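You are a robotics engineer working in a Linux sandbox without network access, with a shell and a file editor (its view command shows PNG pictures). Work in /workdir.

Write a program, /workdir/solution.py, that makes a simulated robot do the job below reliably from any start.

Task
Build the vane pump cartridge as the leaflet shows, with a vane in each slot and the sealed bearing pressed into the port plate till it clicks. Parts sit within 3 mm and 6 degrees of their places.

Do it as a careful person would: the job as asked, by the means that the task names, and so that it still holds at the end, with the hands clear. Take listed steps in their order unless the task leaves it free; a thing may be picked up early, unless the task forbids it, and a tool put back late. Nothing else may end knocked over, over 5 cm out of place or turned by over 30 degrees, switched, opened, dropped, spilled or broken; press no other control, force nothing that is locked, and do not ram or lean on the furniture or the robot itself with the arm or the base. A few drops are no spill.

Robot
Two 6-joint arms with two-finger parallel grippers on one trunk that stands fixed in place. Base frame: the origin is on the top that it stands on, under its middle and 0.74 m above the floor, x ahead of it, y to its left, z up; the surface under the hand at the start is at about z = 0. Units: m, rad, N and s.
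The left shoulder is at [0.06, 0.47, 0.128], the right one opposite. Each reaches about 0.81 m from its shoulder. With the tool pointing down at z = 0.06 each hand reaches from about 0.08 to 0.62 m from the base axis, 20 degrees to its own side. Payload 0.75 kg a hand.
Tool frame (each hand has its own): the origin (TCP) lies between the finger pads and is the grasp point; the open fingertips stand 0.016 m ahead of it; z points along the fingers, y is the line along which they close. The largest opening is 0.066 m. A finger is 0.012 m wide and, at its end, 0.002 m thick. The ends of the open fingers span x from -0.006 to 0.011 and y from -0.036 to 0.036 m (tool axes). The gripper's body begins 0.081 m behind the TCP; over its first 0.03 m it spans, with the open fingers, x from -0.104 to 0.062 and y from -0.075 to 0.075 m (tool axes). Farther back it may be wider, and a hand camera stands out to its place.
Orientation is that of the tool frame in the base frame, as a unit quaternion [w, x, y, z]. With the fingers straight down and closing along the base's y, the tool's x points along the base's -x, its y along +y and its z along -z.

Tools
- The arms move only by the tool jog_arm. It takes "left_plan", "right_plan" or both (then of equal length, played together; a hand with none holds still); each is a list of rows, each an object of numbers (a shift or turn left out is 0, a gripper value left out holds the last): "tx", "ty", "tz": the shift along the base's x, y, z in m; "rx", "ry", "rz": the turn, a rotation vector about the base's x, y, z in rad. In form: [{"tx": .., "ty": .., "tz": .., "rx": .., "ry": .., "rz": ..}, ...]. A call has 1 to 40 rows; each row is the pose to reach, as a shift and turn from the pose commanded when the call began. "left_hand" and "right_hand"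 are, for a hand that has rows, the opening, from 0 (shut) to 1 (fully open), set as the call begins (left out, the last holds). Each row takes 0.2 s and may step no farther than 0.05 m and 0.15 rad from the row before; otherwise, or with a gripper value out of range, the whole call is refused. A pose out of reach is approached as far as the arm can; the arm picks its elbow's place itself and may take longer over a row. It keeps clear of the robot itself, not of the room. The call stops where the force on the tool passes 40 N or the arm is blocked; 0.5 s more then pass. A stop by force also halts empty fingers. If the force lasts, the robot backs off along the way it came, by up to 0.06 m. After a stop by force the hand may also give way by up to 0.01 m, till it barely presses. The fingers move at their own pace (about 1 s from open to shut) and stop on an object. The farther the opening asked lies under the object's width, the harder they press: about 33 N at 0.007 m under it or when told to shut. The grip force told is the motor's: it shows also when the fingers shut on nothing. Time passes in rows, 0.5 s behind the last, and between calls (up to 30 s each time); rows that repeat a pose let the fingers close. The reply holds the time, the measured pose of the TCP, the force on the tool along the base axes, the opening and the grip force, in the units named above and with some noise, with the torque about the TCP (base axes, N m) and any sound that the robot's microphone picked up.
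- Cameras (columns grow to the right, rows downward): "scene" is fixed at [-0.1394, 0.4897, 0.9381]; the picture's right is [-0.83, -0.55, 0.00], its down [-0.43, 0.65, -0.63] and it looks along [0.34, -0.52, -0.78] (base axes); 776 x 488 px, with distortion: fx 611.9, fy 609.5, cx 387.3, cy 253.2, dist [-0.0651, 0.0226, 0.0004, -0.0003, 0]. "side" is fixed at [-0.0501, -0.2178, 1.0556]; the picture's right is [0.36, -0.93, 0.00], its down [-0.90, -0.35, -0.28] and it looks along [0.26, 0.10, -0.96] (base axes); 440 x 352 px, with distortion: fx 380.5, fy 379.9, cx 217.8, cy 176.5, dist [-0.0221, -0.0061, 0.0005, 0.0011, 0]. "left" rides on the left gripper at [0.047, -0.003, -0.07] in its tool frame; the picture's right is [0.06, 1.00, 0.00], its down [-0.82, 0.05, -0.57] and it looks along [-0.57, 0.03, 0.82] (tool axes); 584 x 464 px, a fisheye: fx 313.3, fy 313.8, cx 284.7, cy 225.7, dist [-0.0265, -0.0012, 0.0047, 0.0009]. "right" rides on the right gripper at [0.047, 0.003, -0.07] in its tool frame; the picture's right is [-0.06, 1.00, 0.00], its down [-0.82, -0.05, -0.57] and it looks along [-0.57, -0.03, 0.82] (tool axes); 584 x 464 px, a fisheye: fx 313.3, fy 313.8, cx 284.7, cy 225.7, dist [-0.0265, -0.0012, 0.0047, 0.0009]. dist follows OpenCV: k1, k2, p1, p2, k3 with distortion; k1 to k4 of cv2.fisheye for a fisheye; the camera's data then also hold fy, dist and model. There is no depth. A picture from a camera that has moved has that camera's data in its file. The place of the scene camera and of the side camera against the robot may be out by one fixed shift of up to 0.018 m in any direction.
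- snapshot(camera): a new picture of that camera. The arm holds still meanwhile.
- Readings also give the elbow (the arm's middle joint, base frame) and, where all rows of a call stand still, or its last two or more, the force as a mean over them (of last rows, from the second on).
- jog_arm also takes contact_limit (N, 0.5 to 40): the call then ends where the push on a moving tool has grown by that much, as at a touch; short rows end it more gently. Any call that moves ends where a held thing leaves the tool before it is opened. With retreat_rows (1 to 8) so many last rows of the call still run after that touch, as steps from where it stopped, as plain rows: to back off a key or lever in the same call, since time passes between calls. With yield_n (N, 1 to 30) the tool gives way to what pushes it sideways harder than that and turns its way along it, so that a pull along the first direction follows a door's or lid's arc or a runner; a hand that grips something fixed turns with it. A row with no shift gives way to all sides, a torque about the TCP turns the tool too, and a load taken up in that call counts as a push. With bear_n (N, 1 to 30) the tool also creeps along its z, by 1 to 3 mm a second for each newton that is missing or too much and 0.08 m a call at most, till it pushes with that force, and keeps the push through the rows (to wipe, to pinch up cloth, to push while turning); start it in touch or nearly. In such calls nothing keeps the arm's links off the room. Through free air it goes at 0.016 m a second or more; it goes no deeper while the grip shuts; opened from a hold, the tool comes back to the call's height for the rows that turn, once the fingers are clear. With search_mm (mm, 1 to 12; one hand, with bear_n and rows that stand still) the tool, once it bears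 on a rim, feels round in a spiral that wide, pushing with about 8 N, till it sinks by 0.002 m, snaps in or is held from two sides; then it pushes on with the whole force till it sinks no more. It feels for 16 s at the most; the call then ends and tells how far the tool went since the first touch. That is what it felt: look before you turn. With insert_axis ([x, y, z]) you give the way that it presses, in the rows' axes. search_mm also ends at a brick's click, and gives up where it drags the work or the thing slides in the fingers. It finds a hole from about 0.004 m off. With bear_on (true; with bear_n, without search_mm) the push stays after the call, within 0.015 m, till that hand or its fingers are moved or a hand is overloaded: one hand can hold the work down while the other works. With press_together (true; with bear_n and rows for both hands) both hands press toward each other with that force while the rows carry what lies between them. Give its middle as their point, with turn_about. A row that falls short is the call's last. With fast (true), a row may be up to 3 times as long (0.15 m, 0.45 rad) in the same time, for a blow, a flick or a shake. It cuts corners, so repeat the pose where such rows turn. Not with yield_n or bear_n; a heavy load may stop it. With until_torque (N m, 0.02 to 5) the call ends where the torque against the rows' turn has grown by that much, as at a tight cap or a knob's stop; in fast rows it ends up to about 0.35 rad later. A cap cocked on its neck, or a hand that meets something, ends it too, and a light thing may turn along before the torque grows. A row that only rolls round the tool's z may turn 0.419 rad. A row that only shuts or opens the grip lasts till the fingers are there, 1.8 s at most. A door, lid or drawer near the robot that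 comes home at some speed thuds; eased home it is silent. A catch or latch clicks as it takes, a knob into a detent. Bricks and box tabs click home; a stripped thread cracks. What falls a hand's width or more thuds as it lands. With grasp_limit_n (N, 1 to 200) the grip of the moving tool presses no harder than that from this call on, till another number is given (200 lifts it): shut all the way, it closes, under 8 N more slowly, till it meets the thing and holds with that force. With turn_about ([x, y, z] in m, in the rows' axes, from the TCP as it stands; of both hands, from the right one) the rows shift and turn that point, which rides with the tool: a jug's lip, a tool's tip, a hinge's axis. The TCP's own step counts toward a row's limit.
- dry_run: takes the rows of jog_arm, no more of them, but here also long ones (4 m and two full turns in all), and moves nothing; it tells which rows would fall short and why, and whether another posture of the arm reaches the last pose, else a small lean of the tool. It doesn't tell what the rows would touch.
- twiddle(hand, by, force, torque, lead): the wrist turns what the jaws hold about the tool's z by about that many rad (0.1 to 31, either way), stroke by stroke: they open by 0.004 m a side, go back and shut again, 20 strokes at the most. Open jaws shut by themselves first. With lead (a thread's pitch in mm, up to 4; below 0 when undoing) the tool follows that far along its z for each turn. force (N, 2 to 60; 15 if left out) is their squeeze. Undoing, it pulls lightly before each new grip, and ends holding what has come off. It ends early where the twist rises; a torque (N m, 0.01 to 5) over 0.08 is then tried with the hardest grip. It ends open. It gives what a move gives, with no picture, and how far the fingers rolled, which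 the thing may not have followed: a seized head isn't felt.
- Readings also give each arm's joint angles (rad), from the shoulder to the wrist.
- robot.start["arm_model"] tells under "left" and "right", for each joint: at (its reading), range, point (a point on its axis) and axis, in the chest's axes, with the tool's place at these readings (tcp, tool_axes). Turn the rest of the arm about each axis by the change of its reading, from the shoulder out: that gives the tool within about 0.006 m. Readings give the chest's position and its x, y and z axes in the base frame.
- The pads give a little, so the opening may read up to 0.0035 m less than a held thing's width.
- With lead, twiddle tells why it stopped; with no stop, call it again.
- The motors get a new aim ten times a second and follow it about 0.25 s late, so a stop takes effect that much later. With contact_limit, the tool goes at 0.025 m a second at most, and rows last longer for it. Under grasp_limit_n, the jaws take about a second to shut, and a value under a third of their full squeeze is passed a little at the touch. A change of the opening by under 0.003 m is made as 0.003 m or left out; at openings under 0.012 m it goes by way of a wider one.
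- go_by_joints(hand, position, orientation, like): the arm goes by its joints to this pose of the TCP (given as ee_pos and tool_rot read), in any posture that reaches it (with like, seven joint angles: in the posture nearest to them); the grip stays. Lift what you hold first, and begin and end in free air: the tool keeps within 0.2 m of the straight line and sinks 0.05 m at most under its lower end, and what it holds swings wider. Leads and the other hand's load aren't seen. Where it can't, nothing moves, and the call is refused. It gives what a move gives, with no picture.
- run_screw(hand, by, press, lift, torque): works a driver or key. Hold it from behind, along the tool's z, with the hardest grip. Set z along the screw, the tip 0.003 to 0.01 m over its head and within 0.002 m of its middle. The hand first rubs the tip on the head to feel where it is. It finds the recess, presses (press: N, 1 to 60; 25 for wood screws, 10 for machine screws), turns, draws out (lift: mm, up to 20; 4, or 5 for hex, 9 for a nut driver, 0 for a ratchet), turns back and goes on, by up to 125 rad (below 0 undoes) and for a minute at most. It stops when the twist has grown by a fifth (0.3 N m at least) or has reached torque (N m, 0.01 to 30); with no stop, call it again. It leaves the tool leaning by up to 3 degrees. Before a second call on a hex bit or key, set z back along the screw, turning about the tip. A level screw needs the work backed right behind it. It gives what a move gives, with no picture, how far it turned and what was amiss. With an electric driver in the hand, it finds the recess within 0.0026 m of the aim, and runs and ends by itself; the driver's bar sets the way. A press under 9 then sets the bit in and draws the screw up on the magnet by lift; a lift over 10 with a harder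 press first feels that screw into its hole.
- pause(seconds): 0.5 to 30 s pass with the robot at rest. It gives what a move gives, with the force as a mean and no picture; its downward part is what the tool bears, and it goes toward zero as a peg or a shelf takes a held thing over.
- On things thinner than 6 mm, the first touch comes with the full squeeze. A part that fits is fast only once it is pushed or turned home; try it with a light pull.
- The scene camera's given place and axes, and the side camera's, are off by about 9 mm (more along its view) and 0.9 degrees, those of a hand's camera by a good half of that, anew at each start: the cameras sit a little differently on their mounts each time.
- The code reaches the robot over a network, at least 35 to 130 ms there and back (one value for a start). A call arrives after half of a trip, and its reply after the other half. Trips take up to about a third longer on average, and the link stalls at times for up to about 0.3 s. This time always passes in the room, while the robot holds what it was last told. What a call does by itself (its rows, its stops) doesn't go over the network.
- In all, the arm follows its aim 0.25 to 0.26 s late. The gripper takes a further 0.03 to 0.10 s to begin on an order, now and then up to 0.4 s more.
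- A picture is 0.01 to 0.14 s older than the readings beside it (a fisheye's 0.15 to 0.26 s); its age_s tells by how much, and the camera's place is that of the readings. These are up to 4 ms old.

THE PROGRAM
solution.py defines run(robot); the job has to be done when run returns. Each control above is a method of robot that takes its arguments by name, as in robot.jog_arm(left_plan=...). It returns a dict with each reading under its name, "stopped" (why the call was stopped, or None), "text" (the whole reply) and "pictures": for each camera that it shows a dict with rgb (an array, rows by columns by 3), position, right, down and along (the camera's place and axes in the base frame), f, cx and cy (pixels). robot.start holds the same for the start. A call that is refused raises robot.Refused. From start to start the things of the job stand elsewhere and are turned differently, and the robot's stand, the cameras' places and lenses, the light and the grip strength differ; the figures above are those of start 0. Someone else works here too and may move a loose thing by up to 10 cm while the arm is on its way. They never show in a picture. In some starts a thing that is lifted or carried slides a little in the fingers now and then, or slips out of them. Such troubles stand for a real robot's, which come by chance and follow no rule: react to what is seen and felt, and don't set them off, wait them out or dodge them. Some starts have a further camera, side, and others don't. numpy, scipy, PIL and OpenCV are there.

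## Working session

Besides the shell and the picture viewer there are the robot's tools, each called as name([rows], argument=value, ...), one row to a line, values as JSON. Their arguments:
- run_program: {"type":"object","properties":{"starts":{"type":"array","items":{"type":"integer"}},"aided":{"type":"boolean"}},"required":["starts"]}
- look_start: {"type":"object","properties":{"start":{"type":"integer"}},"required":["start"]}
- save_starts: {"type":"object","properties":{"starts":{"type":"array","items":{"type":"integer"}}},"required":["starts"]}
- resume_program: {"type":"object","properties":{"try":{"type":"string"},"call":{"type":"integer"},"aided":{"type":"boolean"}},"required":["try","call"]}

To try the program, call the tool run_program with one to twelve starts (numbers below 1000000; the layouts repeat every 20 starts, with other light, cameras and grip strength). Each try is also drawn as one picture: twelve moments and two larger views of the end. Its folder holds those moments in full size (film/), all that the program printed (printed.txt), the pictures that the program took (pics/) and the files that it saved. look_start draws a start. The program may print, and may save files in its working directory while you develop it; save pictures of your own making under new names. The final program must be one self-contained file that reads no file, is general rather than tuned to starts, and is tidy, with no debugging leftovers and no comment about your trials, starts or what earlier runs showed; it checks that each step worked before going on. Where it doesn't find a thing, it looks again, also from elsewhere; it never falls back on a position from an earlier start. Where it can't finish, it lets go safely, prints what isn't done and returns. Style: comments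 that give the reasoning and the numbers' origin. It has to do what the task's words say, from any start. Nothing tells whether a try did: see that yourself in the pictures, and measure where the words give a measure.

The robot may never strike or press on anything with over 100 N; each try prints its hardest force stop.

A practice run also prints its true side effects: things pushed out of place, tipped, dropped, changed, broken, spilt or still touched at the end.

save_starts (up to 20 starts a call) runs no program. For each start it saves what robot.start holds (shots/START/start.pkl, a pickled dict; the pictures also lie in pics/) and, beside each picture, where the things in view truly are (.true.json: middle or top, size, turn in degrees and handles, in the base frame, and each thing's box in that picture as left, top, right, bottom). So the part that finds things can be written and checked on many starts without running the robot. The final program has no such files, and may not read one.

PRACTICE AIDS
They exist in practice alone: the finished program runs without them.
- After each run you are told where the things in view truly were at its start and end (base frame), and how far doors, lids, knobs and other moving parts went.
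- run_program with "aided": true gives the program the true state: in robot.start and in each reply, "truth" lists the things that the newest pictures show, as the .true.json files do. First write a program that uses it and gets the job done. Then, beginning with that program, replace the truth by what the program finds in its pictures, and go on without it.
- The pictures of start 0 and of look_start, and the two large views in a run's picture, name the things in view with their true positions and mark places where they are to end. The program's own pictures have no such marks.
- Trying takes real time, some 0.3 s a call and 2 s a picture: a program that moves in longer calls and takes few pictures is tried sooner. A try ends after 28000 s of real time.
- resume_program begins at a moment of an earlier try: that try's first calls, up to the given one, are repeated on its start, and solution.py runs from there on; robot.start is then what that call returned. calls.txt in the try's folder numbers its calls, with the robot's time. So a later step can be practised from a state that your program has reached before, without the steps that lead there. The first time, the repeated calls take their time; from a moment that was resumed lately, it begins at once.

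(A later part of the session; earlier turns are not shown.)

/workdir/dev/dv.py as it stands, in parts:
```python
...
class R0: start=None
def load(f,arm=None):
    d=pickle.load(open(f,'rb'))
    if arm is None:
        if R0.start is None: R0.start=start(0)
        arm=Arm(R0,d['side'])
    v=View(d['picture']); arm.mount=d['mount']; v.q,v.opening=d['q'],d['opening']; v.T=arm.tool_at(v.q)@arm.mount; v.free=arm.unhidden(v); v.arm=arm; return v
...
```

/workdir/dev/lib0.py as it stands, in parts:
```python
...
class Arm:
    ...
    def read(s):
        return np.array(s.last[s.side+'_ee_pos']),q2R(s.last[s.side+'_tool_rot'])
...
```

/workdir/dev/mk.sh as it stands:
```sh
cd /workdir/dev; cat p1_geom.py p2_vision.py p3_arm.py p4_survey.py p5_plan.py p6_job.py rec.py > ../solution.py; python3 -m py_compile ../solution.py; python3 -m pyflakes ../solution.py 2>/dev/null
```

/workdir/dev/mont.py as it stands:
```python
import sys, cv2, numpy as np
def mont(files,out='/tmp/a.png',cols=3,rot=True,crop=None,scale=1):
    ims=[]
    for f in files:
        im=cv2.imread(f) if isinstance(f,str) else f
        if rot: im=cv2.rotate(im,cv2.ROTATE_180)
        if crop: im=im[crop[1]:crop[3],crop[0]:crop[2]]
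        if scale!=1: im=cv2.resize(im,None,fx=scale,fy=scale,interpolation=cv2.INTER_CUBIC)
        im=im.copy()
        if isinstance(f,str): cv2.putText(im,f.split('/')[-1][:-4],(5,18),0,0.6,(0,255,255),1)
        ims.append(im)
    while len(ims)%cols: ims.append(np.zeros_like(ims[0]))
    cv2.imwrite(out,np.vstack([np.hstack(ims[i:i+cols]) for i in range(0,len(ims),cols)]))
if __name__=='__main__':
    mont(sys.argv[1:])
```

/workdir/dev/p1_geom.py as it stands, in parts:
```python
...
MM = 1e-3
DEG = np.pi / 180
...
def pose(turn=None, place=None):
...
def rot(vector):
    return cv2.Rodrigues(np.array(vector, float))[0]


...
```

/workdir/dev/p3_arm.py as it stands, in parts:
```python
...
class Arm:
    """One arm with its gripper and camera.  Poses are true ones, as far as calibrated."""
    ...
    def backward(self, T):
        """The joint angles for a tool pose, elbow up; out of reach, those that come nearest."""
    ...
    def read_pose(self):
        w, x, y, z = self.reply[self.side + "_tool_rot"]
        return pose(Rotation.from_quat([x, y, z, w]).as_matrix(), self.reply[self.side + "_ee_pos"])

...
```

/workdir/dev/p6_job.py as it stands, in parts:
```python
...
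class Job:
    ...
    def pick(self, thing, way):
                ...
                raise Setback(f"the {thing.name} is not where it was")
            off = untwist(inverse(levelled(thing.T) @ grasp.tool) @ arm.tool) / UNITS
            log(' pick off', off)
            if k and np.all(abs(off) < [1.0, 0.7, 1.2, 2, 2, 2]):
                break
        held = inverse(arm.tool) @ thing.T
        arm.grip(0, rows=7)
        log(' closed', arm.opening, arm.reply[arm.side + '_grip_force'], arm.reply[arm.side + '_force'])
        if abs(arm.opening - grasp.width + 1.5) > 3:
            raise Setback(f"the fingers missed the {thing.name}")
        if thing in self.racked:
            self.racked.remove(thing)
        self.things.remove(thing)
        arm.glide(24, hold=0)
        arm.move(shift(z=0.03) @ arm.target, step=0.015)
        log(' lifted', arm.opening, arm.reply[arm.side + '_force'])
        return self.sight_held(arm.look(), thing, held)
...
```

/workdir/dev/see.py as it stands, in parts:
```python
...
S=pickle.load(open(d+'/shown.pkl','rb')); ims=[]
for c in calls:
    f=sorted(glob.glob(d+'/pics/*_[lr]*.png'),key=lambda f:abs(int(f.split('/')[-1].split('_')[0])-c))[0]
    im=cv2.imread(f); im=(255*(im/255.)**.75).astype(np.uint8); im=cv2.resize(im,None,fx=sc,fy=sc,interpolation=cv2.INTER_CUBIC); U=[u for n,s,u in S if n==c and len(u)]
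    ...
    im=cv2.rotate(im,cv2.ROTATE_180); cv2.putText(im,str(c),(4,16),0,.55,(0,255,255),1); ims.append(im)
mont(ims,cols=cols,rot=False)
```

run_program(starts=[0])

```text
start 0: the program crashed; ended at 129 s after 49 calls; force stops 0; side effects: vc ring is still touched; picture: runs/012_start0/film.png
truly, at the start (base frame, m): cam ring middle [0.161, 0.188, 0.012], turned 87.0 degrees; slotted rotor middle [0.391, 0.188, 0.036], turned 44.0 degrees; carbon vane middle [0.204, -0.12, 0.016], turned -30.0 degrees; carbon vane middle [0.188, -0.148, 0.016], turned -30.0 degrees; carbon vane middle [0.172, -0.175, 0.016], turned -30.0 degrees; carbon vane middle [0.156, -0.203, 0.016], turned -30.0 degrees; carbon vane middle [0.14, -0.231, 0.016], turned -30.0 degrees; carbon vane middle [0.124, -0.258, 0.016], turned -30.0 degrees; port plate middle [0.358, -0.176, 0.01], turned 64.0 degrees; sealed bearing middle [0.343, -0.375, 0.005], turned -66.0 degrees; rotor block middle [0.27, 0.285, 0.008], turned -90.0 degrees; vane rack middle [0.164, -0.189, 0.006], turned -120.0 degrees; vane sets carton middle [0.68, 0.51, 0.025], turned -94.0 degrees; leaflet middle [0.565, -0.081, 0.133], turned -92.0 degrees
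truly, at the end (base frame, m): cam ring middle [0.161, 0.188, 0.012], turned 87.0 degrees; slotted rotor middle [0.391, 0.188, 0.036], turned 44.0 degrees; carbon vane middle [0.204, -0.12, 0.016], turned -30.0 degrees; carbon vane middle [0.188, -0.148, 0.016], turned -30.0 degrees; carbon vane middle [0.172, -0.175, 0.016], turned -30.0 degrees; carbon vane middle [0.156, -0.203, 0.016], turned -30.0 degrees; carbon vane middle [0.14, -0.231, 0.016], turned -30.0 degrees; carbon vane middle [0.124, -0.258, 0.016], turned -30.0 degrees; port plate middle [0.358, -0.176, 0.01], turned 64.0 degrees; sealed bearing middle [0.343, -0.375, 0.005], turned -66.0 degrees; rotor block middle [0.27, 0.285, 0.008], turned -90.0 degrees; vane rack middle [0.164, -0.189, 0.006], turned -120.0 degrees
Traceback (most recent call last):
  File "solution.py", line 1438, in run
    _run(_REC)
    ~~~~^^^^^^
  File "solution.py", line 1400, in run
    job.fit_part(thing)
    ~~~~~~~~~~~~^^^^^^^
  File "solution.py", line 1388, in fit_part
    return self.insert(thing, way, self.pick(thing, way))
                                   ~~~~~~~~~^^^^^^^^^^^^
  File "solution.py", line 1278, in pick
    raise Setback(f"the fingers missed the {thing.name}")
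<run_path>.Setback: the fingers missed the cam ring
```

```bash
cd /workdir/runs; grep -v merit 012_start0/log.txt | head -120
```

```text
[3] mount True [ 56.64   8.16 -77.72]
[6] mount True [ 55.67   0.86 -74.78]
[39] calibrated 14 rms 1.16 prior 9.9
[39] leaflet 12.291432976722717 [ 0.47 -0.07  0.  ] -3.0
[39] vane rack ['0.98', '0.97', '0.97', '0.91']
[39] rotor block ['0.98', '0.96', '0.84']
[39] port plate ['0.87', '0.85', '0.84', '0.82']
[39] cam ring ['0.94', '0.94', '0.88', '0.83']
[39] rotor ['0.77', '0.76', '0.69', '0.62']
[39] bearing ['0.95', '0.93', '0.61']
[39] calibrated 29 rms 1.09 prior 10.9
[39] mast [0. 0. 0. 0. 0. 0.]
[39] fixture [ 236.45   -0.08    0.     -0.     -0.   -179.69]
[39] leaflet [470. -68.   0.   0.   0.  -3.]
[39] vane rack [ 166.71 -190.91    0.      0.      0.     60.16]
[39] rotor block [269.9  286.6    0.     0.     0.     0.23]
[39] port plate [ 362.22 -176.72    0.      0.      0.    154.7 ]
[39] cam ring [159.84 188.55   0.     0.     0.    -2.22]
[39] rotor [393.54 186.04  -0.34   0.     0.    44.27]
[39] bearing [ 348.32 -375.35   -3.26    0.      0.     -0.17]
[39] === direct cam ring left lean 0 cost 0.4
[42]   sight cam ring 1 score 0.83 n 244 [ 1.52  0.02 -1.13 -0.04 -0.25 -0.02] tilt 0.3
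[44]   sight cam ring 1 score 0.55 n 164 [ 1.34 -0.07  3.53 -0.46 -0.24  0.6 ] tilt 0.7
[44]  pick off [  1.92  -0.57 -17.75  -0.04   0.02   0.85]
[46]   sight cam ring 1 score 0.63 n 163 [-0.29  0.14  0.99  0.02  0.5   0.85] tilt 0.5
[46]  pick off [ 0.74 -0.66  1.49 -0.02  0.02  0.44]
[48]   sight cam ring 1 score 0.62 n 166 [-0.06 -0.34 -0.04 -0.06 -0.02 -0.27] tilt 0.5
[48]  pick off [-0.19  0.14 -0.44  0.2  -0.11 -0.3 ]
[49]  closed 11.2 32.6 [2.0, 0.1, 5.2]
[49] cpu 43.180127490000004
```

```bash
cd /workdir/dev; python3 see.py 012 42,44,48 1 0 3; python3 -c "
import cv2; im=cv2.imread('/tmp/a.png'); cv2.imwrite('/tmp/a.png',cv2.resize(im,None,fx=.8,fy=.8,interpolation=cv2.INTER_AREA))"
```

```text
(no output)
```

View /tmp/a.png

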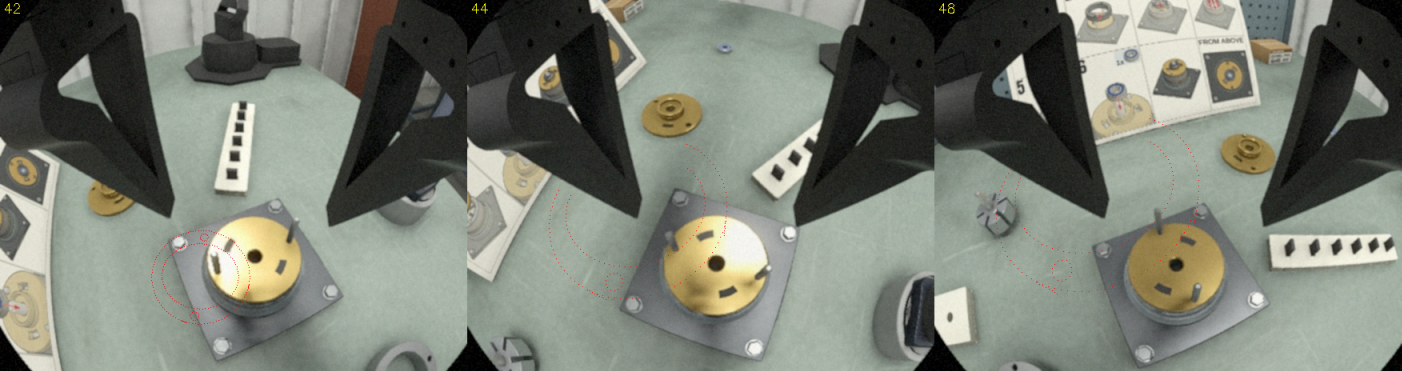

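```bash
cd /workdir/dev; python3 - <<'E'
s=open('see.py').read()
s=s.replace("for c in calls:\n    f=sorted(glob.glob(d+'/pics/*_[lr]*.png'),key=lambda f:abs(int(f.split('/')[-1].split('_')[0])-c))[0]",
"""from replay import picfiles
PF=picfiles(d)
for c in calls:
    f=PF[c]""")
s=s.replace("mont(ims,cols=cols,rot=False)","""mont(ims,cols=cols,rot=False)
im=cv2.imread('/tmp/a.png')
if im.shape[1]>1400: k=1400/im.shape[1]; cv2.imwrite('/tmp/a.png',cv2.resize(im,None,fx=k,fy=k,interpolation=cv2.INTER_AREA))""")
open('see.py','w').write(s)
E
cat > replay.py <<'E'
import glob,pickle,cv2
def picfiles(d):
    start,calls=pickle.load(open(d+'/rec.pkl','rb'))
    fs=sorted([f for f in glob.glob(d+'/pics/*.png') if not f.split('/')[-1].startswith('000_')],key=lambda f:int(f.split('/')[-1].split('_')[0]))
    ks=[k+1 for k,c in enumerate(calls) if c[0]=='snapshot']
    assert len(fs)==len(ks),(len(fs),len(ks))
    return dict(zip(ks,fs))
E
ls ../runs/012_start0/pics | grep png | tr '\n' ' '; python3 see.py 012 42,44,48 1 0 3
```

```text
000_left.png 000_right.png 000_scene.png 000_side.png 003_right.png 007_left.png 010_right.png 012_right.png 015_right.png 017_right.png 020_right.png 022_right.png 025_right.png 027_right.png 031_left.png 034_left.png 036_left.png 039_left.png 042_left.png 044_left.png 047_left.png 049_left.png 053_left.png 056_left.png 058_left.png 061_left.png 
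```

View /tmp/a.png

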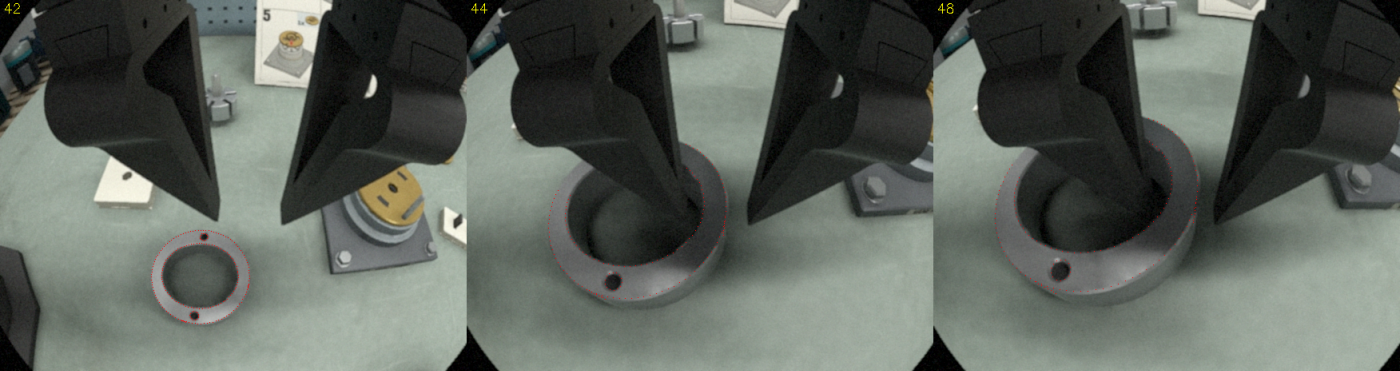

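```bash
cd /workdir/dev; sed -i 's/if abs(arm.opening - grasp.width + 1.5) > 3:/if abs(arm.opening - grasp.width) > 4:/' p6_job.py; sh mk.sh
```

```text
(no output)
```

run_program(starts=[0])

```text
start 0: the program crashed; ended at 603 s after 289 calls; force stops 0; side effects: vc vane1 is still touched; picture: runs/013_start0/film.png
truly, at the start (base frame, m): cam ring middle [0.161, 0.188, 0.012], turned 87.0 degrees; slotted rotor middle [0.391, 0.188, 0.036], turned 44.0 degrees; carbon vane middle [0.204, -0.12, 0.016], turned -30.0 degrees; carbon vane middle [0.188, -0.148, 0.016], turned -30.0 degrees; carbon vane middle [0.172, -0.175, 0.016], turned -30.0 degrees; carbon vane middle [0.156, -0.203, 0.016], turned -30.0 degrees; carbon vane middle [0.14, -0.231, 0.016], turned -30.0 degrees; carbon vane middle [0.124, -0.258, 0.016], turned -30.0 degrees; port plate middle [0.358, -0.176, 0.01], turned 64.0 degrees; sealed bearing middle [0.343, -0.375, 0.005], turned -66.0 degrees; rotor block middle [0.27, 0.285, 0.008], turned -90.0 degrees; vane rack middle [0.164, -0.189, 0.006], turned -120.0 degrees; vane sets carton middle [0.68, 0.51, 0.025], turned -94.0 degrees; leaflet middle [0.565, -0.081, 0.133], turned -92.0 degrees
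truly, at the end (base frame, m): cam ring middle [0.235, 0.0, 0.058], turned -90.0 degrees; slotted rotor middle [0.235, 0.0, 0.068], turned -149.0 degrees; carbon vane middle [0.202, -0.124, 0.016], turned -30.0 degrees; carbon vane middle [0.185, -0.15, 0.071], turned -30.0 degrees; carbon vane middle [0.331, -0.13, 0.003], turned 141.0 degrees; carbon vane middle [0.224, 0.016, 0.082], turned -33.0 degrees; carbon vane middle [0.22, -0.007, 0.073], turned 51.0 degrees; carbon vane middle [0.236, -0.025, 0.073], turned 94.0 degrees; port plate middle [0.358, -0.177, 0.01], turned 65.0 degrees; sealed bearing middle [0.343, -0.375, 0.005], turned -66.0 degrees; vane rack middle [0.162, -0.194, 0.006], turned -120.0 degrees; rotor block middle [0.27, 0.285, 0.008], turned -90.0 degrees; leaflet middle [0.565, -0.081, 0.133], turned -92.0 degrees
solution.py:652: RuntimeWarning: invalid value encountered in sqrt
  keep = np.sqrt((FULL_REACH - 0.014) ** 2 - wrist[2] ** 2) / norm(wrist[:2])
  r = _umath_linalg.det(a, signature=signature)
Traceback (most recent call last):
  File "solution.py", line 1438, in run
    _run(_REC)
    ~~~~^^^^^^
  File "solution.py", line 1400, in run
    job.fit_part(thing)
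    ~~~~~~~~~~~~^^^^^^^
  File "solution.py", line 1388, in fit_part
    return self.insert(thing, way, self.pick(thing, way))
           ~~~~~~~~~~~^^^^^^^^^^^^^^^^^^^^^^^^^^^^^^^^^^^
  File "solution.py", line 1341, in insert
    arm.travel(first, CARRY + hang)
    ~~~~~~~~~~^^^^^^^^^^^^^^^^^^^^^
  File "solution.py", line 755, in travel
    return self.move(ends[0], off_the_mast(ends[0]), off_the_mast(ends[1]), ends[1], goal, step=step)
           ~~~~~~~~~^^^^^^^^^^^^^^^^^^^^^^^^^^^^^^^^^^^^^^^^^^^^^^^^^^^^^^^^^^^^^^^^^^^^^^^^^^^^^^^^^
  File "solution.py", line 748, in move
    return self.follow([q for a, b in zip(poses, poses[1:]) if norm(untwist(inverse(a) @ b)) > 1e-4
                                                                    ~~~~~~~^^^^^^^^^^^^^^^^
  File "solution.py", line 65, in untwist
    return np.r_[T[:3, 3], rotvec(T)]
                           ~~~~~~^^^
  File "solution.py", line 44, in rotvec
    return Rotation.from_matrix(T[:3, :3]).as_rotvec()
           ~~~~~~~~~~~~~~~~~~~~^^^^^^^^^^^
  File "scipy/spatial/transform/_rotation.pyx", line 1159, in scipy.spatial.transform._rotation.Rotation.from_matrix
numpy.linalg.LinAlgError: SVD did not converge
```

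```bash
cd /workdir/runs; sed -n '/===/,$p' 013_start0/log.txt | cut -c1-150 | head -100
```

```text
[39] === direct cam ring left lean 0 cost 0.4
[42]   sight cam ring 1 score 0.82 n 244 [ 1.08 -0.47 -0.98 -0.16 -0.22  0.2 ] tilt 0.3
[44]   sight cam ring 1 score 0.59 n 163 [ 1.03 -0.16  3.95 -0.45 -0.16  0.97] tilt 0.7
[44]  pick off [  2.06  -1.15 -17.31   0.14  -0.09   1.1 ]
[46]   sight cam ring 1 score 0.61 n 163 [-0.14 -0.11  0.37  0.03  0.58  0.21] tilt 0.6
[46]  pick off [ 0.31 -0.32  0.98 -0.05  0.04  0.16]
[47]  closed 11.2 33.5 [1.0, -1.1, 3.8]
[49]  lifted 11.2 [2.3, -0.5, -10.3]
[50]   held cam ring score 0.66 n 142 [ 0.17 -0.8   0.52 -0.27  0.27 -0.43] w 11.2
[53]   held cam ring score 0.75 n 142 [ 0.34 -0.05 -0.04  0.06 -0.37 -0.32] w 11.2
[53]   sight fixture 1 score 0.59 n 444 [-0.3   1.08  0.69  0.07  0.38  0.13] tilt 0.4
[55]   held cam ring score 0.80 n 142 [-0.77  0.02 -3.9   0.26  2.74  0.04] w 11.2
[55]   sight fixture 1 score 0.66 n 267 [ 0.23 -0.96  0.27  0.17 -0.48 -0.16] tilt 0.3
[55]  seat off [ 0.1   0.44 -9.09 -0.68  3.01  0.18]
[57]   held cam ring score 0.79 n 143 [-0.3  -0.07  0.12 -0.02  0.45  0.21] w 11.2
[57]   sight fixture 1 score 0.69 n 271 [-0.12  0.03  0.5   0.04 -0.33 -0.19] tilt 0.5
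[57]  seat off [ 1.2  -0.26 -0.81 -0.02  0.91  0.23]
[59]   held cam ring score 0.76 n 143 [-0.    0.04  0.01 -0.11 -0.02  0.16] w 11.2
[59]   sight fixture 1 score 0.70 n 265 [ 0.44 -0.35  0.19 -0.09  0.02 -0.06] tilt 0.5
[59]  seat off [-0.87  0.42 -0.99 -0.22 -0.07  0.44]
[61]   held cam ring score 0.75 n 143 [-0.27 -0.09  0.1  -0.    0.38  0.09] w 11.2
[61]   sight fixture 1 score 0.64 n 282 [-0.24  0.41  0.16  0.07  0.11 -0.01] tilt 0.4
[61]  seat off [ 0.59 -0.68  1.52  0.17  0.33  0.1 ]
[63]   held cam ring score 0.74 n 143 [ 0.12  0.03 -0.05 -0.04 -0.2   0.03] w 11.2
[63]   sight fixture 1 score 0.65 n 268 [-0.52 -0.41 -0.2   0.09 -0.   -0.17] tilt 0.5
[63]  seat off [-0.86  0.12 -1.28 -0.4  -0.23  0.17]
[65]   held cam ring score 0.73 n 143 [-0.14 -0.03  0.02  0.03  0.23 -0.04] w 11.2
[65]   sight fixture 1 score 0.63 n 283 [ 0.41  0.01  0.01 -0.08 -0.05  0.11] tilt 0.4
[65]  seat off [ 0.59 -0.79  0.96  0.29  0.31 -0.42]
[67]   held cam ring score 0.78 n 143 [ 0.14  0.03 -0.07  0.02 -0.2  -0.11] w 11.2
[67]   sight fixture 1 score 0.69 n 274 [-0.06  0.1   0.17  0.03 -0.02  0.05] tilt 0.5
[67]  seat off [-0.21  0.19 -0.21  0.05 -0.22 -0.02]
[68]   sink 8 short 2.9 side [-1.89 -0.05] [0.5, -1.8, 4.8]
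[69]   sink 4 short -3.2 side [-0.38 -0.05] [0.4, -0.4, -0.5]
[71]   sink 30.792983393832422 short 4.8 side [ 0.16 -0.46] [1.2, -1.5, 8.7]
[71]  at [ 1.73  0.6   1.56  0.2  -0.45 -0.01]
[76]   sight fixture 1 score 0.64 n 249 [-0.07 -0.02 -0.11  0.03  0.05 -0.41] tilt 0.5
[76]   sight cam ring 1 score 0.65 n 184 [ 0.96  0.3   0.26 -0.84  0.93  1.37] tilt 0.8
[76]  seated [ 0.99  0.35  0.37 -0.87  0.88  1.78]
[76] === direct rotor left lean 0 cost 0.0
[79]   sight rotor 1 score 0.84 n 256 [ 0.6   3.79  2.26 -0.01  0.06 -0.38] tilt 0.1
[81]   sight rotor 1 score 0.69 n 230 [ 0.   -0.43  2.44 -0.16 -0.32  0.02] tilt 0.3
[81]  pick off [ -0.27  -0.99 -17.8    0.16   0.15   0.07]
[83]   sight rotor 1 score 0.66 n 215 [ 0.15  0.25  0.65 -0.28  0.26  0.21] tilt 0.4
[83]  pick off [-0.51  0.66  0.2  -0.19 -0.17  0.12]
[84]  closed 11.5 33.1 [0.3, 0.5, 4.5]
[86]  lifted 11.5 [1.4, 0.8, -9.8]
[87]   held rotor score 0.67 n 158 [ 0.74 -0.31  0.41  1.11 -0.    0.14] w 11.5
[89]   held rotor score 0.71 n 157 [ 0.07  0.15  0.8  -0.6   0.06 -0.54] w 11.5
[89]   sight fixture 2 score 0.64 n 467 [-0.64  0.4  -1.99  0.12  0.73  0.73] tilt 0.6
[91]   held rotor score 0.78 n 157 [ 0.26 -0.27  0.26 -0.49 -0.39  0.16] w 11.5
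[91]   sight fixture 2 score 0.67 n 390 [ 0.11 -0.27  0.84  0.12 -0.18  0.12] tilt 0.6
[91]  seat off [ 1.23 -2.05 -3.64 -0.9  -0.16  0.  ]
[93]   held rotor score 0.77 n 157 [ 0.2   0.05  0.21  0.03 -0.2   0.07] w 11.5
[93]   sight fixture 2 score 0.65 n 379 [ 0.19 -0.73  0.14 -0.09 -0.15  0.38] tilt 0.5
[93]  seat off [ 1.42  1.3  -0.68  0.08 -0.13 -0.31]
[95]   held rotor score 0.74 n 157 [-0.17  0.04 -0.12  0.04  0.22 -0.19] w 11.5
[95]   sight fixture 2 score 0.68 n 382 [-0.02  0.1   0.27 -0.04  0.05 -0.15] tilt 0.5
[95]  seat off [-0.48 -1.49 -2.27  0.12  0.15  0.07]
[97]   held rotor score 0.78 n 157 [ 0.02 -0.06 -0.07 -0.01 -0.06  0.12] w 11.5
[97]   sight fixture 2 score 0.67 n 380 [-0.02  0.36 -0.1   0.03  0.06 -0.  ] tilt 0.5
[97]  seat off [ 0.44  1.19  1.66  0.21 -0.27 -0.06]
[99]   held rotor score 0.74 n 157 [ 0.03  0.04  0.05  0.04 -0.03 -0.1 ] w 11.5
[99]   sight fixture 2 score 0.65 n 383 [-0.14 -0.32 -0.05  0.03  0.01 -0.09] tilt 0.6
[99]  seat off [ 0.42 -0.31  0.36 -0.4  -0.04 -0.06]
[100]   sink 8 short -0.4 side [ 0.62 -0.33] [0.6, -0.4, 0.1]
[101]   sink 4 short 1.1 side [ 0.11 -0.11] [1.6, -1.1, 0.6]
[103]   sink 18.357434109048455 short 3.8 side [-0.77 -0.48] [3.8, -7.2, 9.3]
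[103]  at [ 0.71  0.57  1.49 -0.07  0.13 -0.23]
[108]   sight fixture 2 score 0.65 n 465 [-0.14  0.28 -0.42 -0.01  0.05 -0.19] tilt 0.6
[108]   sight rotor 1 score 0.82 n 248 [-0.22 -0.15 -0.57 -0.82  0.95 -0.43] tilt 0.9
[108]  seated [-0.28 -0.45 -0.16 -0.84  0.9  -0.23]
[108] === direct vane right lean -10 cost 2.2
[112]   sight vane rack 7 score 0.77 n 649 [ 1.35  3.06  4.29 -0.74 -0.2   0.17] tilt 0.8
[112]   sight vane 1 score 0.74 n 73 [ 0.99 -0.12  1.35  0.01 -0.84 -0.26] tilt 0.2
[114]   sight vane 1 score 0.59 n 71 [ 0.38 -0.32 -0.36  1.07 -0.07  0.32] tilt 0.9
[114]  pick off [ -3.23   0.33 -20.63  -0.12   0.23   0.41]
[116]   sight vane 1 score 0.59 n 73 [ 0.88 -0.19  0.58  0.04  0.17 -0.11] tilt 0.9
[116]  pick off [-0.6  -1.25  1.14 -0.16 -0.08 -0.21]
[118]   sight vane 1 score 0.60 n 73 [ 0.63 -0.46  0.48 -0.23 -0.03 -0.42] tilt 0.7
[118]  pick off [ 0.13  0.28  0.53  0.04  0.07 -0.78]
[119]  closed 4.0 33.3 [-1.5, 0.6, 2.8]
[121]  lifted 4.0 [0.8, -0.6, -5.7]
[122]   held vane score 0.85 n 43 [ 0.17 -0.23  0.24  0.87  0.16 -0.59] w 4.0
[124]   held vane score 0.82 n 40 [-1.06  0.    1.09  0.11  0.42 -0.03] w 4.0
[124]   sight fixture 3 score 0.69 n 737 [ 0.73 -0.12 -1.26 -0.38  0.48 -0.26] tilt 0.7
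[124]   sight rotor 1 score 0.79 n 220 [ 0.53  0.11  0.02  0.08 -0.57  0.23] tilt 0.0
[126]   held vane score 0.45 n 38 [ 0.27 -0.13  0.33  0.13 -0.22  0.19] w 4.0
[126]   sight fixture 3 score 0.62 n 575 [ 0.52  0.7   0.78  0.36 -0.23 -0.08] tilt 0.7
[126]   sight rotor 1 score 0.58 n 132 [-0.18  0.02  0.03 -0.18  0.34 -1.01] tilt 0.0
[126]  seat off [-0.51  0.15  1.12  0.3  -0.31  1.46]
[128]   held vane score 0.61 n 38 [0.17 0.07 0.19 1.05 0.01 0.5 ] w 4.0
[128]   sight fixture 3 score 0.62 n 514 [ 0.79 -0.29  1.1  -0.23 -0.46  0.21] tilt 0.3
[128]   sight rotor 1 score 0.61 n 103 [-0.05  0.56 -0.07  0.39  0.29  0.27] tilt 0.0
[128]  seat off [-1.33 -1.79  0.59  0.92  0.33  0.37]
[130]   held vane score 0.33 n 43 [-0.19 -1.34  0.12 -0.06 -0.03 -0.06] w 4.0
[130]   sight fixture 3 score 0.64 n 482 [-0.14  0.24  0.22  0.13 -0.07  0.02] tilt 0.4
[130]   sight rotor 1 score 0.51 n 97 [-0.06  0.17  0.02 -0.06  0.13  0.21] tilt 0.0
[130]  seat off [ 0.48 -1.19 -0.46 -0.26 -0.14 -0.5 ]
[132]   held vane score 0.36 n 46 [ 2.34  0.96 -0.33 -0.14 -0.36  0.19] w 4.0
```

```bash
cd /workdir/runs; sed -n '/^\[132\]/,$p' 013_start0/log.txt | grep -v 'sight fixture\|sight vane' | cut -c1-130 | head -64; tail -4 013_start0/log.txt; cd ../dev;  python3 see.py 013 122,124,126,128,130,132 2.2 105 3
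```

```text
[132]   held vane score 0.36 n 46 [ 2.34  0.96 -0.33 -0.14 -0.36  0.19] w 4.0
[132]   sight rotor 1 score 0.63 n 116 [ 0.11 -0.01 -0.03 -0.   -0.12 -0.81] tilt 0.0
[132]  seat off [ 0.82  3.14  0.6  -0.08 -0.02  0.91]
[134]   held vane score 0.58 n 41 [-0.82  0.31  0.7   0.43 -0.01  0.18] w 4.0
[134]   sight rotor 1 score 0.56 n 109 [-0.23 -0.05  0.04  0.16  0.02  0.6 ] tilt 0.0
[134]  seat off [-0.14 -1.63  1.78  0.52  0.   -0.1 ]
[136]   held vane score 0.44 n 49 [-0.06 -1.28  0.07 -0.18  0.07  0.28] w 4.0
[136]   sight rotor 1 score 0.53 n 103 [-0.04 -0.08  0.02 -0.03  0.09 -0.02] tilt 0.0
[136]  seat off [ 0.54 -1.21  1.09 -0.32 -0.28  0.26]
[138]   held vane score 0.33 n 48 [ 1.62  0.89 -1.05 -1.89  0.64  0.2 ] w 4.0
[138]   sight rotor 1 score 0.60 n 123 [ 0.06 -0.19 -0.   -0.09 -0.1  -0.37] tilt 0.0
[138]  seat off [-0.02  2.5   1.48 -1.56  1.42  0.41]
[140]   held vane score 0.49 n 53 [ 1.01 -0.58 -0.56  2.17  0.17  0.46] w 4.0
[140]   sight rotor 1 score 0.53 n 117 [-0.04  0.07 -0.02  0.04  0.04  0.21] tilt 0.0
[140]  seat off [-0.69 -1.78  0.91  2.03  0.43  0.15]
[141]   sink 8 short 7.9 side [-0.1  0.1] [1.1, -0.1, 19.4]
[142]   sink 4 short 4.1 side [0.75 1.09] [0.5, 0.7, 23.3]
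[143]  at [-2.44 -0.49 28.11  2.58  1.65  0.04]
[148]  seated [ 0.21 -0.22  1.06 -0.5   0.22  0.13]
[148] === direct vane right lean -15 cost 2.3
[153]  pick off [ -5.02   0.26 -19.88  -0.13   0.24   0.01]
[155]  pick off [ 0.94 -0.05 -0.85 -0.39  0.07 -0.79]
[156]  closed 4.0 32.5 [0.6, -1.4, 3.9]
[158]  lifted 4.0 [0.4, -0.2, -6.2]
[159]   held vane score 0.80 n 41 [-0.62 -0.2   0.94 -0.02  0.1  -0.26] w 4.0
[161]   held vane score 0.76 n 44 [ 1.15  0.01 -0.17  0.14  0.37  0.05] w 4.0
[161]   sight rotor 1 score 0.74 n 194 [ 0.08 -0.48 -0.09 -0.17 -0.07  1.02] tilt 0.0
[163]   held vane score 0.83 n 46 [ 0.13  0.11 -0.24 -0.    0.82 -1.68] w 4.0
[163]   sight rotor 1 score 0.41 n 142 [ 0.18  0.03 -0.08  0.59  0.14 -1.18] tilt 0.0
[163]  seat off [-0.02 -4.26  4.36 -2.27 -0.13 -2.91]
[165]   held vane score 0.60 n 46 [-0.12 -0.13  0.43  0.13  0.06  0.88] w 4.0
[165]   sight rotor 1 score 0.22 n 151 [ 0.12 -0.02 -0.01 -0.01 -0.   -1.35] tilt 0.0
[165]  seat off [-5.32 -3.75 19.84 -6.87 -2.84 -4.67]
[167]   held vane score 0.76 n 45 [0.18 0.02 0.39 1.02 0.08 0.36] w 4.0
[167]   sight rotor 1 score 0.21 n 138 [ 0.15 -0.4  -0.03 -0.    0.   -1.24] tilt 0.0
[167]  seat off [-3.6  -3.67 18.85 -5.58 -3.11 -5.16]
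[169]   held vane score 0.72 n 44 [0.19 0.   0.16 0.23 0.1  0.02] w 4.0
[169]   sight rotor 1 score 0.25 n 143 [ 0.28 -0.29 -0.05 -0.    0.   -1.43] tilt 0.0
[169]  seat off [-5.37 -3.58 19.9  -6.83 -2.6  -6.31]
[171]   held vane score 0.65 n 45 [ 0.07 -0.01  0.09 -0.03  0.09 -0.06] w 4.0
[171]   sight rotor 1 score 0.27 n 143 [ 0.42 -0.14 -0.07 -0.    0.01 -1.35] tilt 0.0
[171]  seat off [-4.98 -2.93 21.58 -6.79 -2.98 -6.04]
[173]   held vane score 0.75 n 45 [ 0.03  0.03  0.06 -0.6   0.26 -0.34] w 4.0
[173]   sight rotor 1 score 0.24 n 144 [ 0.33 -0.15 -0.05 -0.    0.   -1.23] tilt 0.0
[173]  seat off [-5.49 -3.   20.93 -7.5  -2.44 -6.15]
[175]   held vane score 0.63 n 45 [ 0.11  0.02  0.19  0.53  0.02 -0.1 ] w 4.0
[175]   sight rotor 1 score 0.24 n 136 [ 0.39 -0.26 -0.07 -0.    0.01 -1.53] tilt 0.0
[175]  seat off [-4.73 -3.74 18.6  -6.31 -2.84 -5.99]
[177]   held vane score 0.62 n 44 [ 0.16 -0.09  0.2   0.11  0.09  0.83] w 4.0
[177]   sight rotor 1 score 0.24 n 144 [ 0.11  0.03 -0.   -0.01 -0.   -0.83] tilt 0.0
[177]  seat off [-5.28 -3.46 21.76 -6.55 -2.96 -4.67]
[178]   sink 8 short -2.6 side [-1.59  1.21] [-0.7, -1.1, 3.0]
[179]   sink 4 short 0.8 side [0.05 0.2 ] [-0.4, 1.1, 4.4]
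[181]   sink 24.76121347035027 short 20.4 side [-0.68  2.18] [-3.0, -3.9, 23.5]
[181]  at [-9.14 -5.95 34.3  -8.4  -1.38 -4.78]
[186]  seated [0. 0. 0. 0. 0. 0.]
[186] === direct vane right lean -10 cost 1.6
[191]  pick off [ -3.04   0.06 -20.59   0.04  -0.02   0.4 ]
[193]  pick off [ 0.42 -0.28 -0.46 -0.26  0.28 -0.74]
[194]  closed 4.0 33.3 [1.7, 1.0, 5.6]
[196]  lifted 4.0 [0.9, -1.1, -5.8]
[197]   held vane score 0.87 n 44 [ 0.13  0.08  0.22  0.42 -0.11 -0.33] w 4.0
[199]   held vane score 0.85 n 40 [-0.72 -0.03  1.16 -0.05  0.48  0.14] w 4.0
[199]   sight rotor 1 score 0.27 n 246 [ 0.72  0.44 -0.   -0.21 -0.03 -2.75] tilt 0.0
[286]  closed 4.0 33.0 [1.8, 1.2, 3.5]
[288]  lifted 4.0 [0.5, 1.5, -4.5]
[289]   held vane score 0.83 n 46 [-0.17  0.39 -0.06  0.84  0.65 -0.77] w 4.0
[289] cpu 58.592756391
```

View /tmp/a.png

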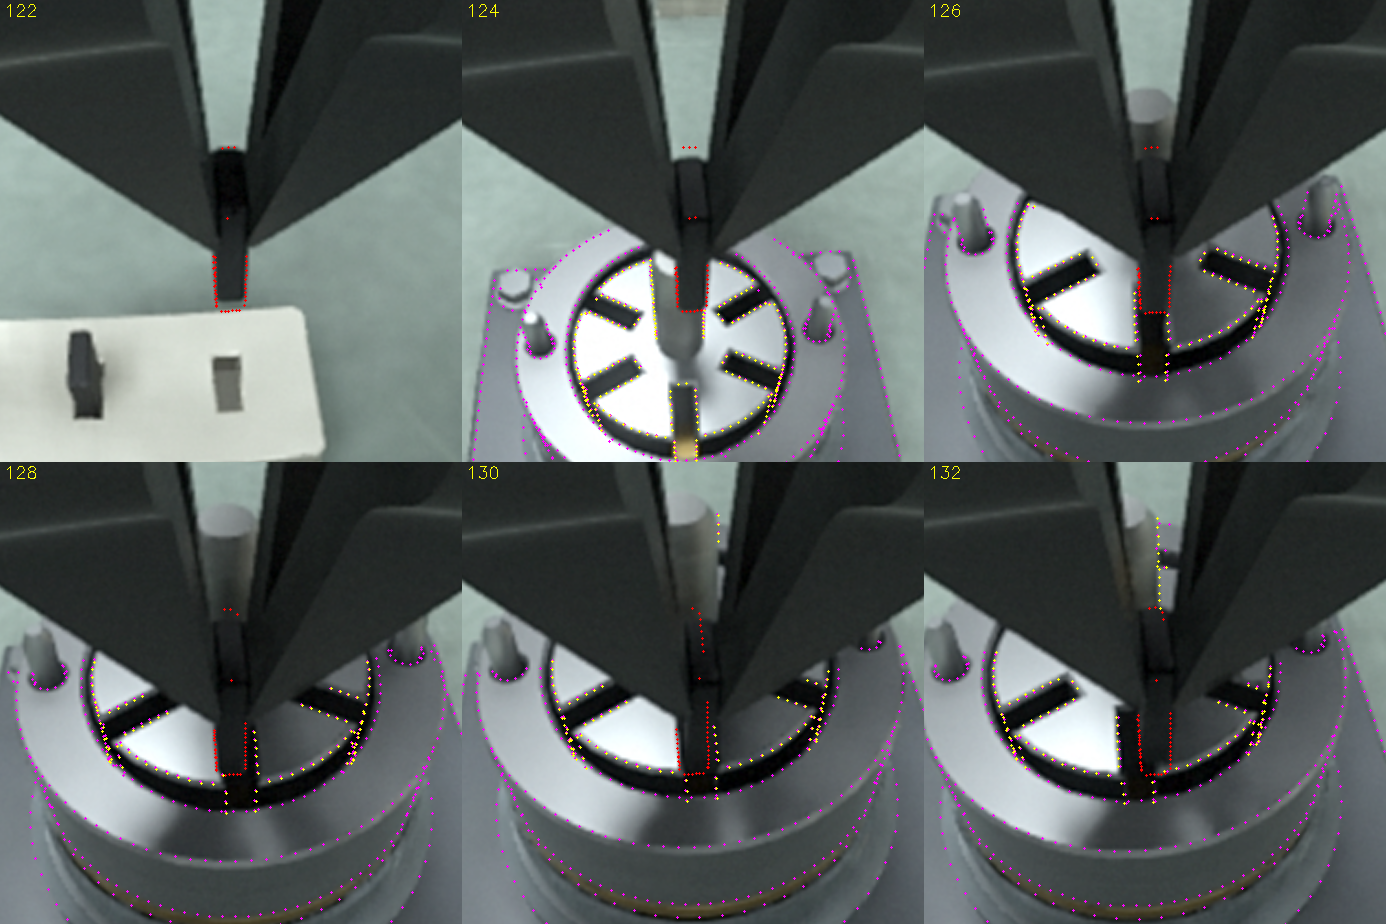

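```bash
cd /workdir/dev; cat >> replay.py <<'E'
def aims(d,A):
    """per call: side, list of commanded poses, reply"""
    import numpy as np
    from dv import pose,rot,Rotation
    start,calls=pickle.load(open(d+'/rec.pkl','rb')); aim={}; out={}
    for k,(n,kw,r) in enumerate(calls):
        if n=='go_by_joints':
            w,x,y,z=kw['orientation']; aim[kw['hand']]=pose(Rotation.from_quat([x,y,z,w]).as_matrix(),kw['position'])
        if n=='jog_arm':
            s='left' if 'left_plan' in kw else 'right'
            rows=[pose(rot([p['rx'],p['ry'],p['rz']])@aim[s][:3,:3],aim[s][:3,3]+[p['tx'],p['ty'],p['tz']]) for p in kw[s+'_plan']]
            aim[s]=rows[-1]; out[k+1]=(s,rows,r)
    return out
E
cat > t28.py <<'E'
from dv import *
from replay import *
R0.start=start(0); A={s:Arm(R0,s) for s in ('left','right')}
o=aims('../runs/013_start0',A)
for k in [54,56,58,60,62,64,66,90,92,94,96,98,125,127,129,131,133,135,137,139]:
    s,rows,r=o[k]; a=A[s]; a.reply=r; qc=a.backward(rows[-1])
    print(k,len(rows),'cmd',np.round(qc/DEG,2),'cmd-read',(qc-a.q)/DEG,(rows[-1]-a.read_pose())[:3,3]/MM)
s,rows,r=o[96]
for T in rows: print(A[s].backward(T)/DEG)
E
python3 t28.py
```

```text
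54 18 cmd [  68.65   22.69   79.63    0.63   75.8  -106.57] cmd-read [ 0.28 -1.05 -0.1   0.25 -0.37  0.22] [-2.16 -3.02  9.11]
56 17 cmd [  67.18   23.19   79.27    3.68   76.37 -109.5 ] cmd-read [ 0.16 -0.82 -0.42  0.33 -0.08 -0.31] [-1.3  -3.2   8.93]
58 17 cmd [  66.66   23.56   78.56    4.5    77.1  -110.44] cmd-read [ 0.18 -1.07 -0.14  0.37 -0.31 -0.59] [-1.67 -2.9   9.58]
60 17 cmd [  66.7    23.27   78.88    4.51   76.89 -110.83] cmd-read [ 0.12 -0.67 -0.48  0.32 -0.09 -0.58] [-0.83 -3.3   8.03]
62 17 cmd [  66.56   23.69   78.46    4.75   77.17 -111.1 ] cmd-read [ 0.28 -1.02 -0.21  0.41 -0.31 -0.41] [-2.47 -3.6   9.54]
64 17 cmd [  66.63   23.26   78.98    4.7    76.67 -111.22] cmd-read [ 0.22 -0.63 -0.63  0.35 -0.08 -0.18] [-1.38 -4.25  8.48]
66 17 cmd [  66.57   23.69   78.42    4.86   77.14 -110.91] cmd-read [ 0.29 -0.71 -0.53  0.28 -0.09 -0.28] [-1.88 -3.96  8.63]
90 15 cmd [ 69.91  29.26  65.2    0.08  84.46 149.42] cmd-read [ 0.23 -0.66 -0.77  0.11  0.1   0.28] [-1.35 -3.33  9.79]
92 18 cmd [ 69.91  29.12  67.    -0.22  82.16 149.45] cmd-read [ 0.18 -0.81 -0.32  0.08 -0.09  0.23] [-1.12 -2.18  8.77]
94 18 cmd [ 69.84  28.91  67.25  -0.33  82.24 149.71] cmd-read [ 0.18 -0.44 -1.28  0.09  0.58  0.12] [-0.6  -3.74 10.52]
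96 19 cmd [ 69.78  29.23  66.34  -0.16  82.91 149.57] cmd-read [ 0.21 -0.48 -0.85 -0.04  0.49  0.37] [-0.98 -2.21  8.63]
98 18 cmd [ 69.87  29.25  66.56  -0.37  82.87 149.72] cmd-read [ 0.23 -0.75 -0.38 -0.11 -0.15  0.43] [-0.79 -2.53  8.6 ]
125 15 cmd [ 65.51  20.7   83.33   8.76  67.83 -26.43] cmd-read [ 0.18 -0.42  0.11  0.37 -0.47 -0.38] [-1.92  2.09  3.27]
127 21 cmd [ 65.42  20.99  85.08   9.06  65.52 -25.39] cmd-read [ 0.09 -0.25  0.03 -0.   -0.31 -0.02] [-0.18  1.15  2.06]
129 22 cmd [ 64.84  21.36  84.57   9.87  66.35 -25.8 ] cmd-read [ 0.26 -0.29  0.   -0.07 -0.46 -0.11] [-1.05  2.19  2.6 ]
131 22 cmd [ 64.76  21.38  84.46   9.77  66.29 -26.34] cmd-read [ 0.38 -0.33  0.2  -0.12 -0.26 -0.06] [-2.58  0.99  1.73]
133 22 cmd [ 65.22  21.22  84.81   9.53  65.83 -24.9 ] cmd-read [ 0.19 -0.13  0.1  -0.09 -0.41  0.09] [-0.74  1.25  0.62]
135 21 cmd [ 64.81  21.55  84.61  10.12  65.99 -25.62] cmd-read [ 0.24 -0.23  0.47 -0.02 -1.02 -0.05] [-1.07  1.85 -0.16]
137 21 cmd [ 64.78  21.5   84.87   9.97  65.41 -25.37] cmd-read [ 0.26  0.13  0.25  0.02 -0.25 -0.11] [-2.19  0.45 -2.35]
139 22 cmd [ 65.99  21.75  84.42   7.65  65.9  -22.84] cmd-read [ 0.19  0.07  0.48 -0.11 -0.41 -0.01] [-1.5  -0.46 -3.08]
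[ 69.84  28.5   64.91  -0.32  83.78 149.59]
[ 69.84  27.49  63.26  -0.32  85.64 149.53]
[ 69.84  27.34  61.5   -0.32  87.54 149.48]
[ 69.84  27.31  60.66  -0.32  88.42 149.46]
[ 68.14  27.6   60.57  -1.08  88.48 147.39]
[ 68.14  27.6   60.57  -1.08  88.48 147.39]
[ 69.28  27.6   60.57  -0.46  88.48 148.78]
[ 69.78  27.6   60.57  -0.16  88.48 149.53]
[ 69.78  27.6   60.57  -0.16  88.48 149.53]
[ 69.78  27.76  62.1   -0.16  87.62 149.54]
[ 69.78  27.98  62.76  -0.16  86.93 149.54]
[ 69.78  28.26  63.39  -0.16  86.25 149.55]
[ 69.78  28.59  64.01  -0.16  85.57 149.55]
[ 69.78  28.96  64.61  -0.16  84.9  149.55]
[ 69.78  29.04  65.2   -0.16  84.23 149.56]
[ 69.78  29.13  65.78  -0.16  83.57 149.56]
[ 69.78  29.23  66.34  -0.16  82.91 149.57]
[ 69.78  29.23  66.34  -0.16  82.91 149.57]
[ 69.78  29.23  66.34  -0.16  82.91 149.57]
```

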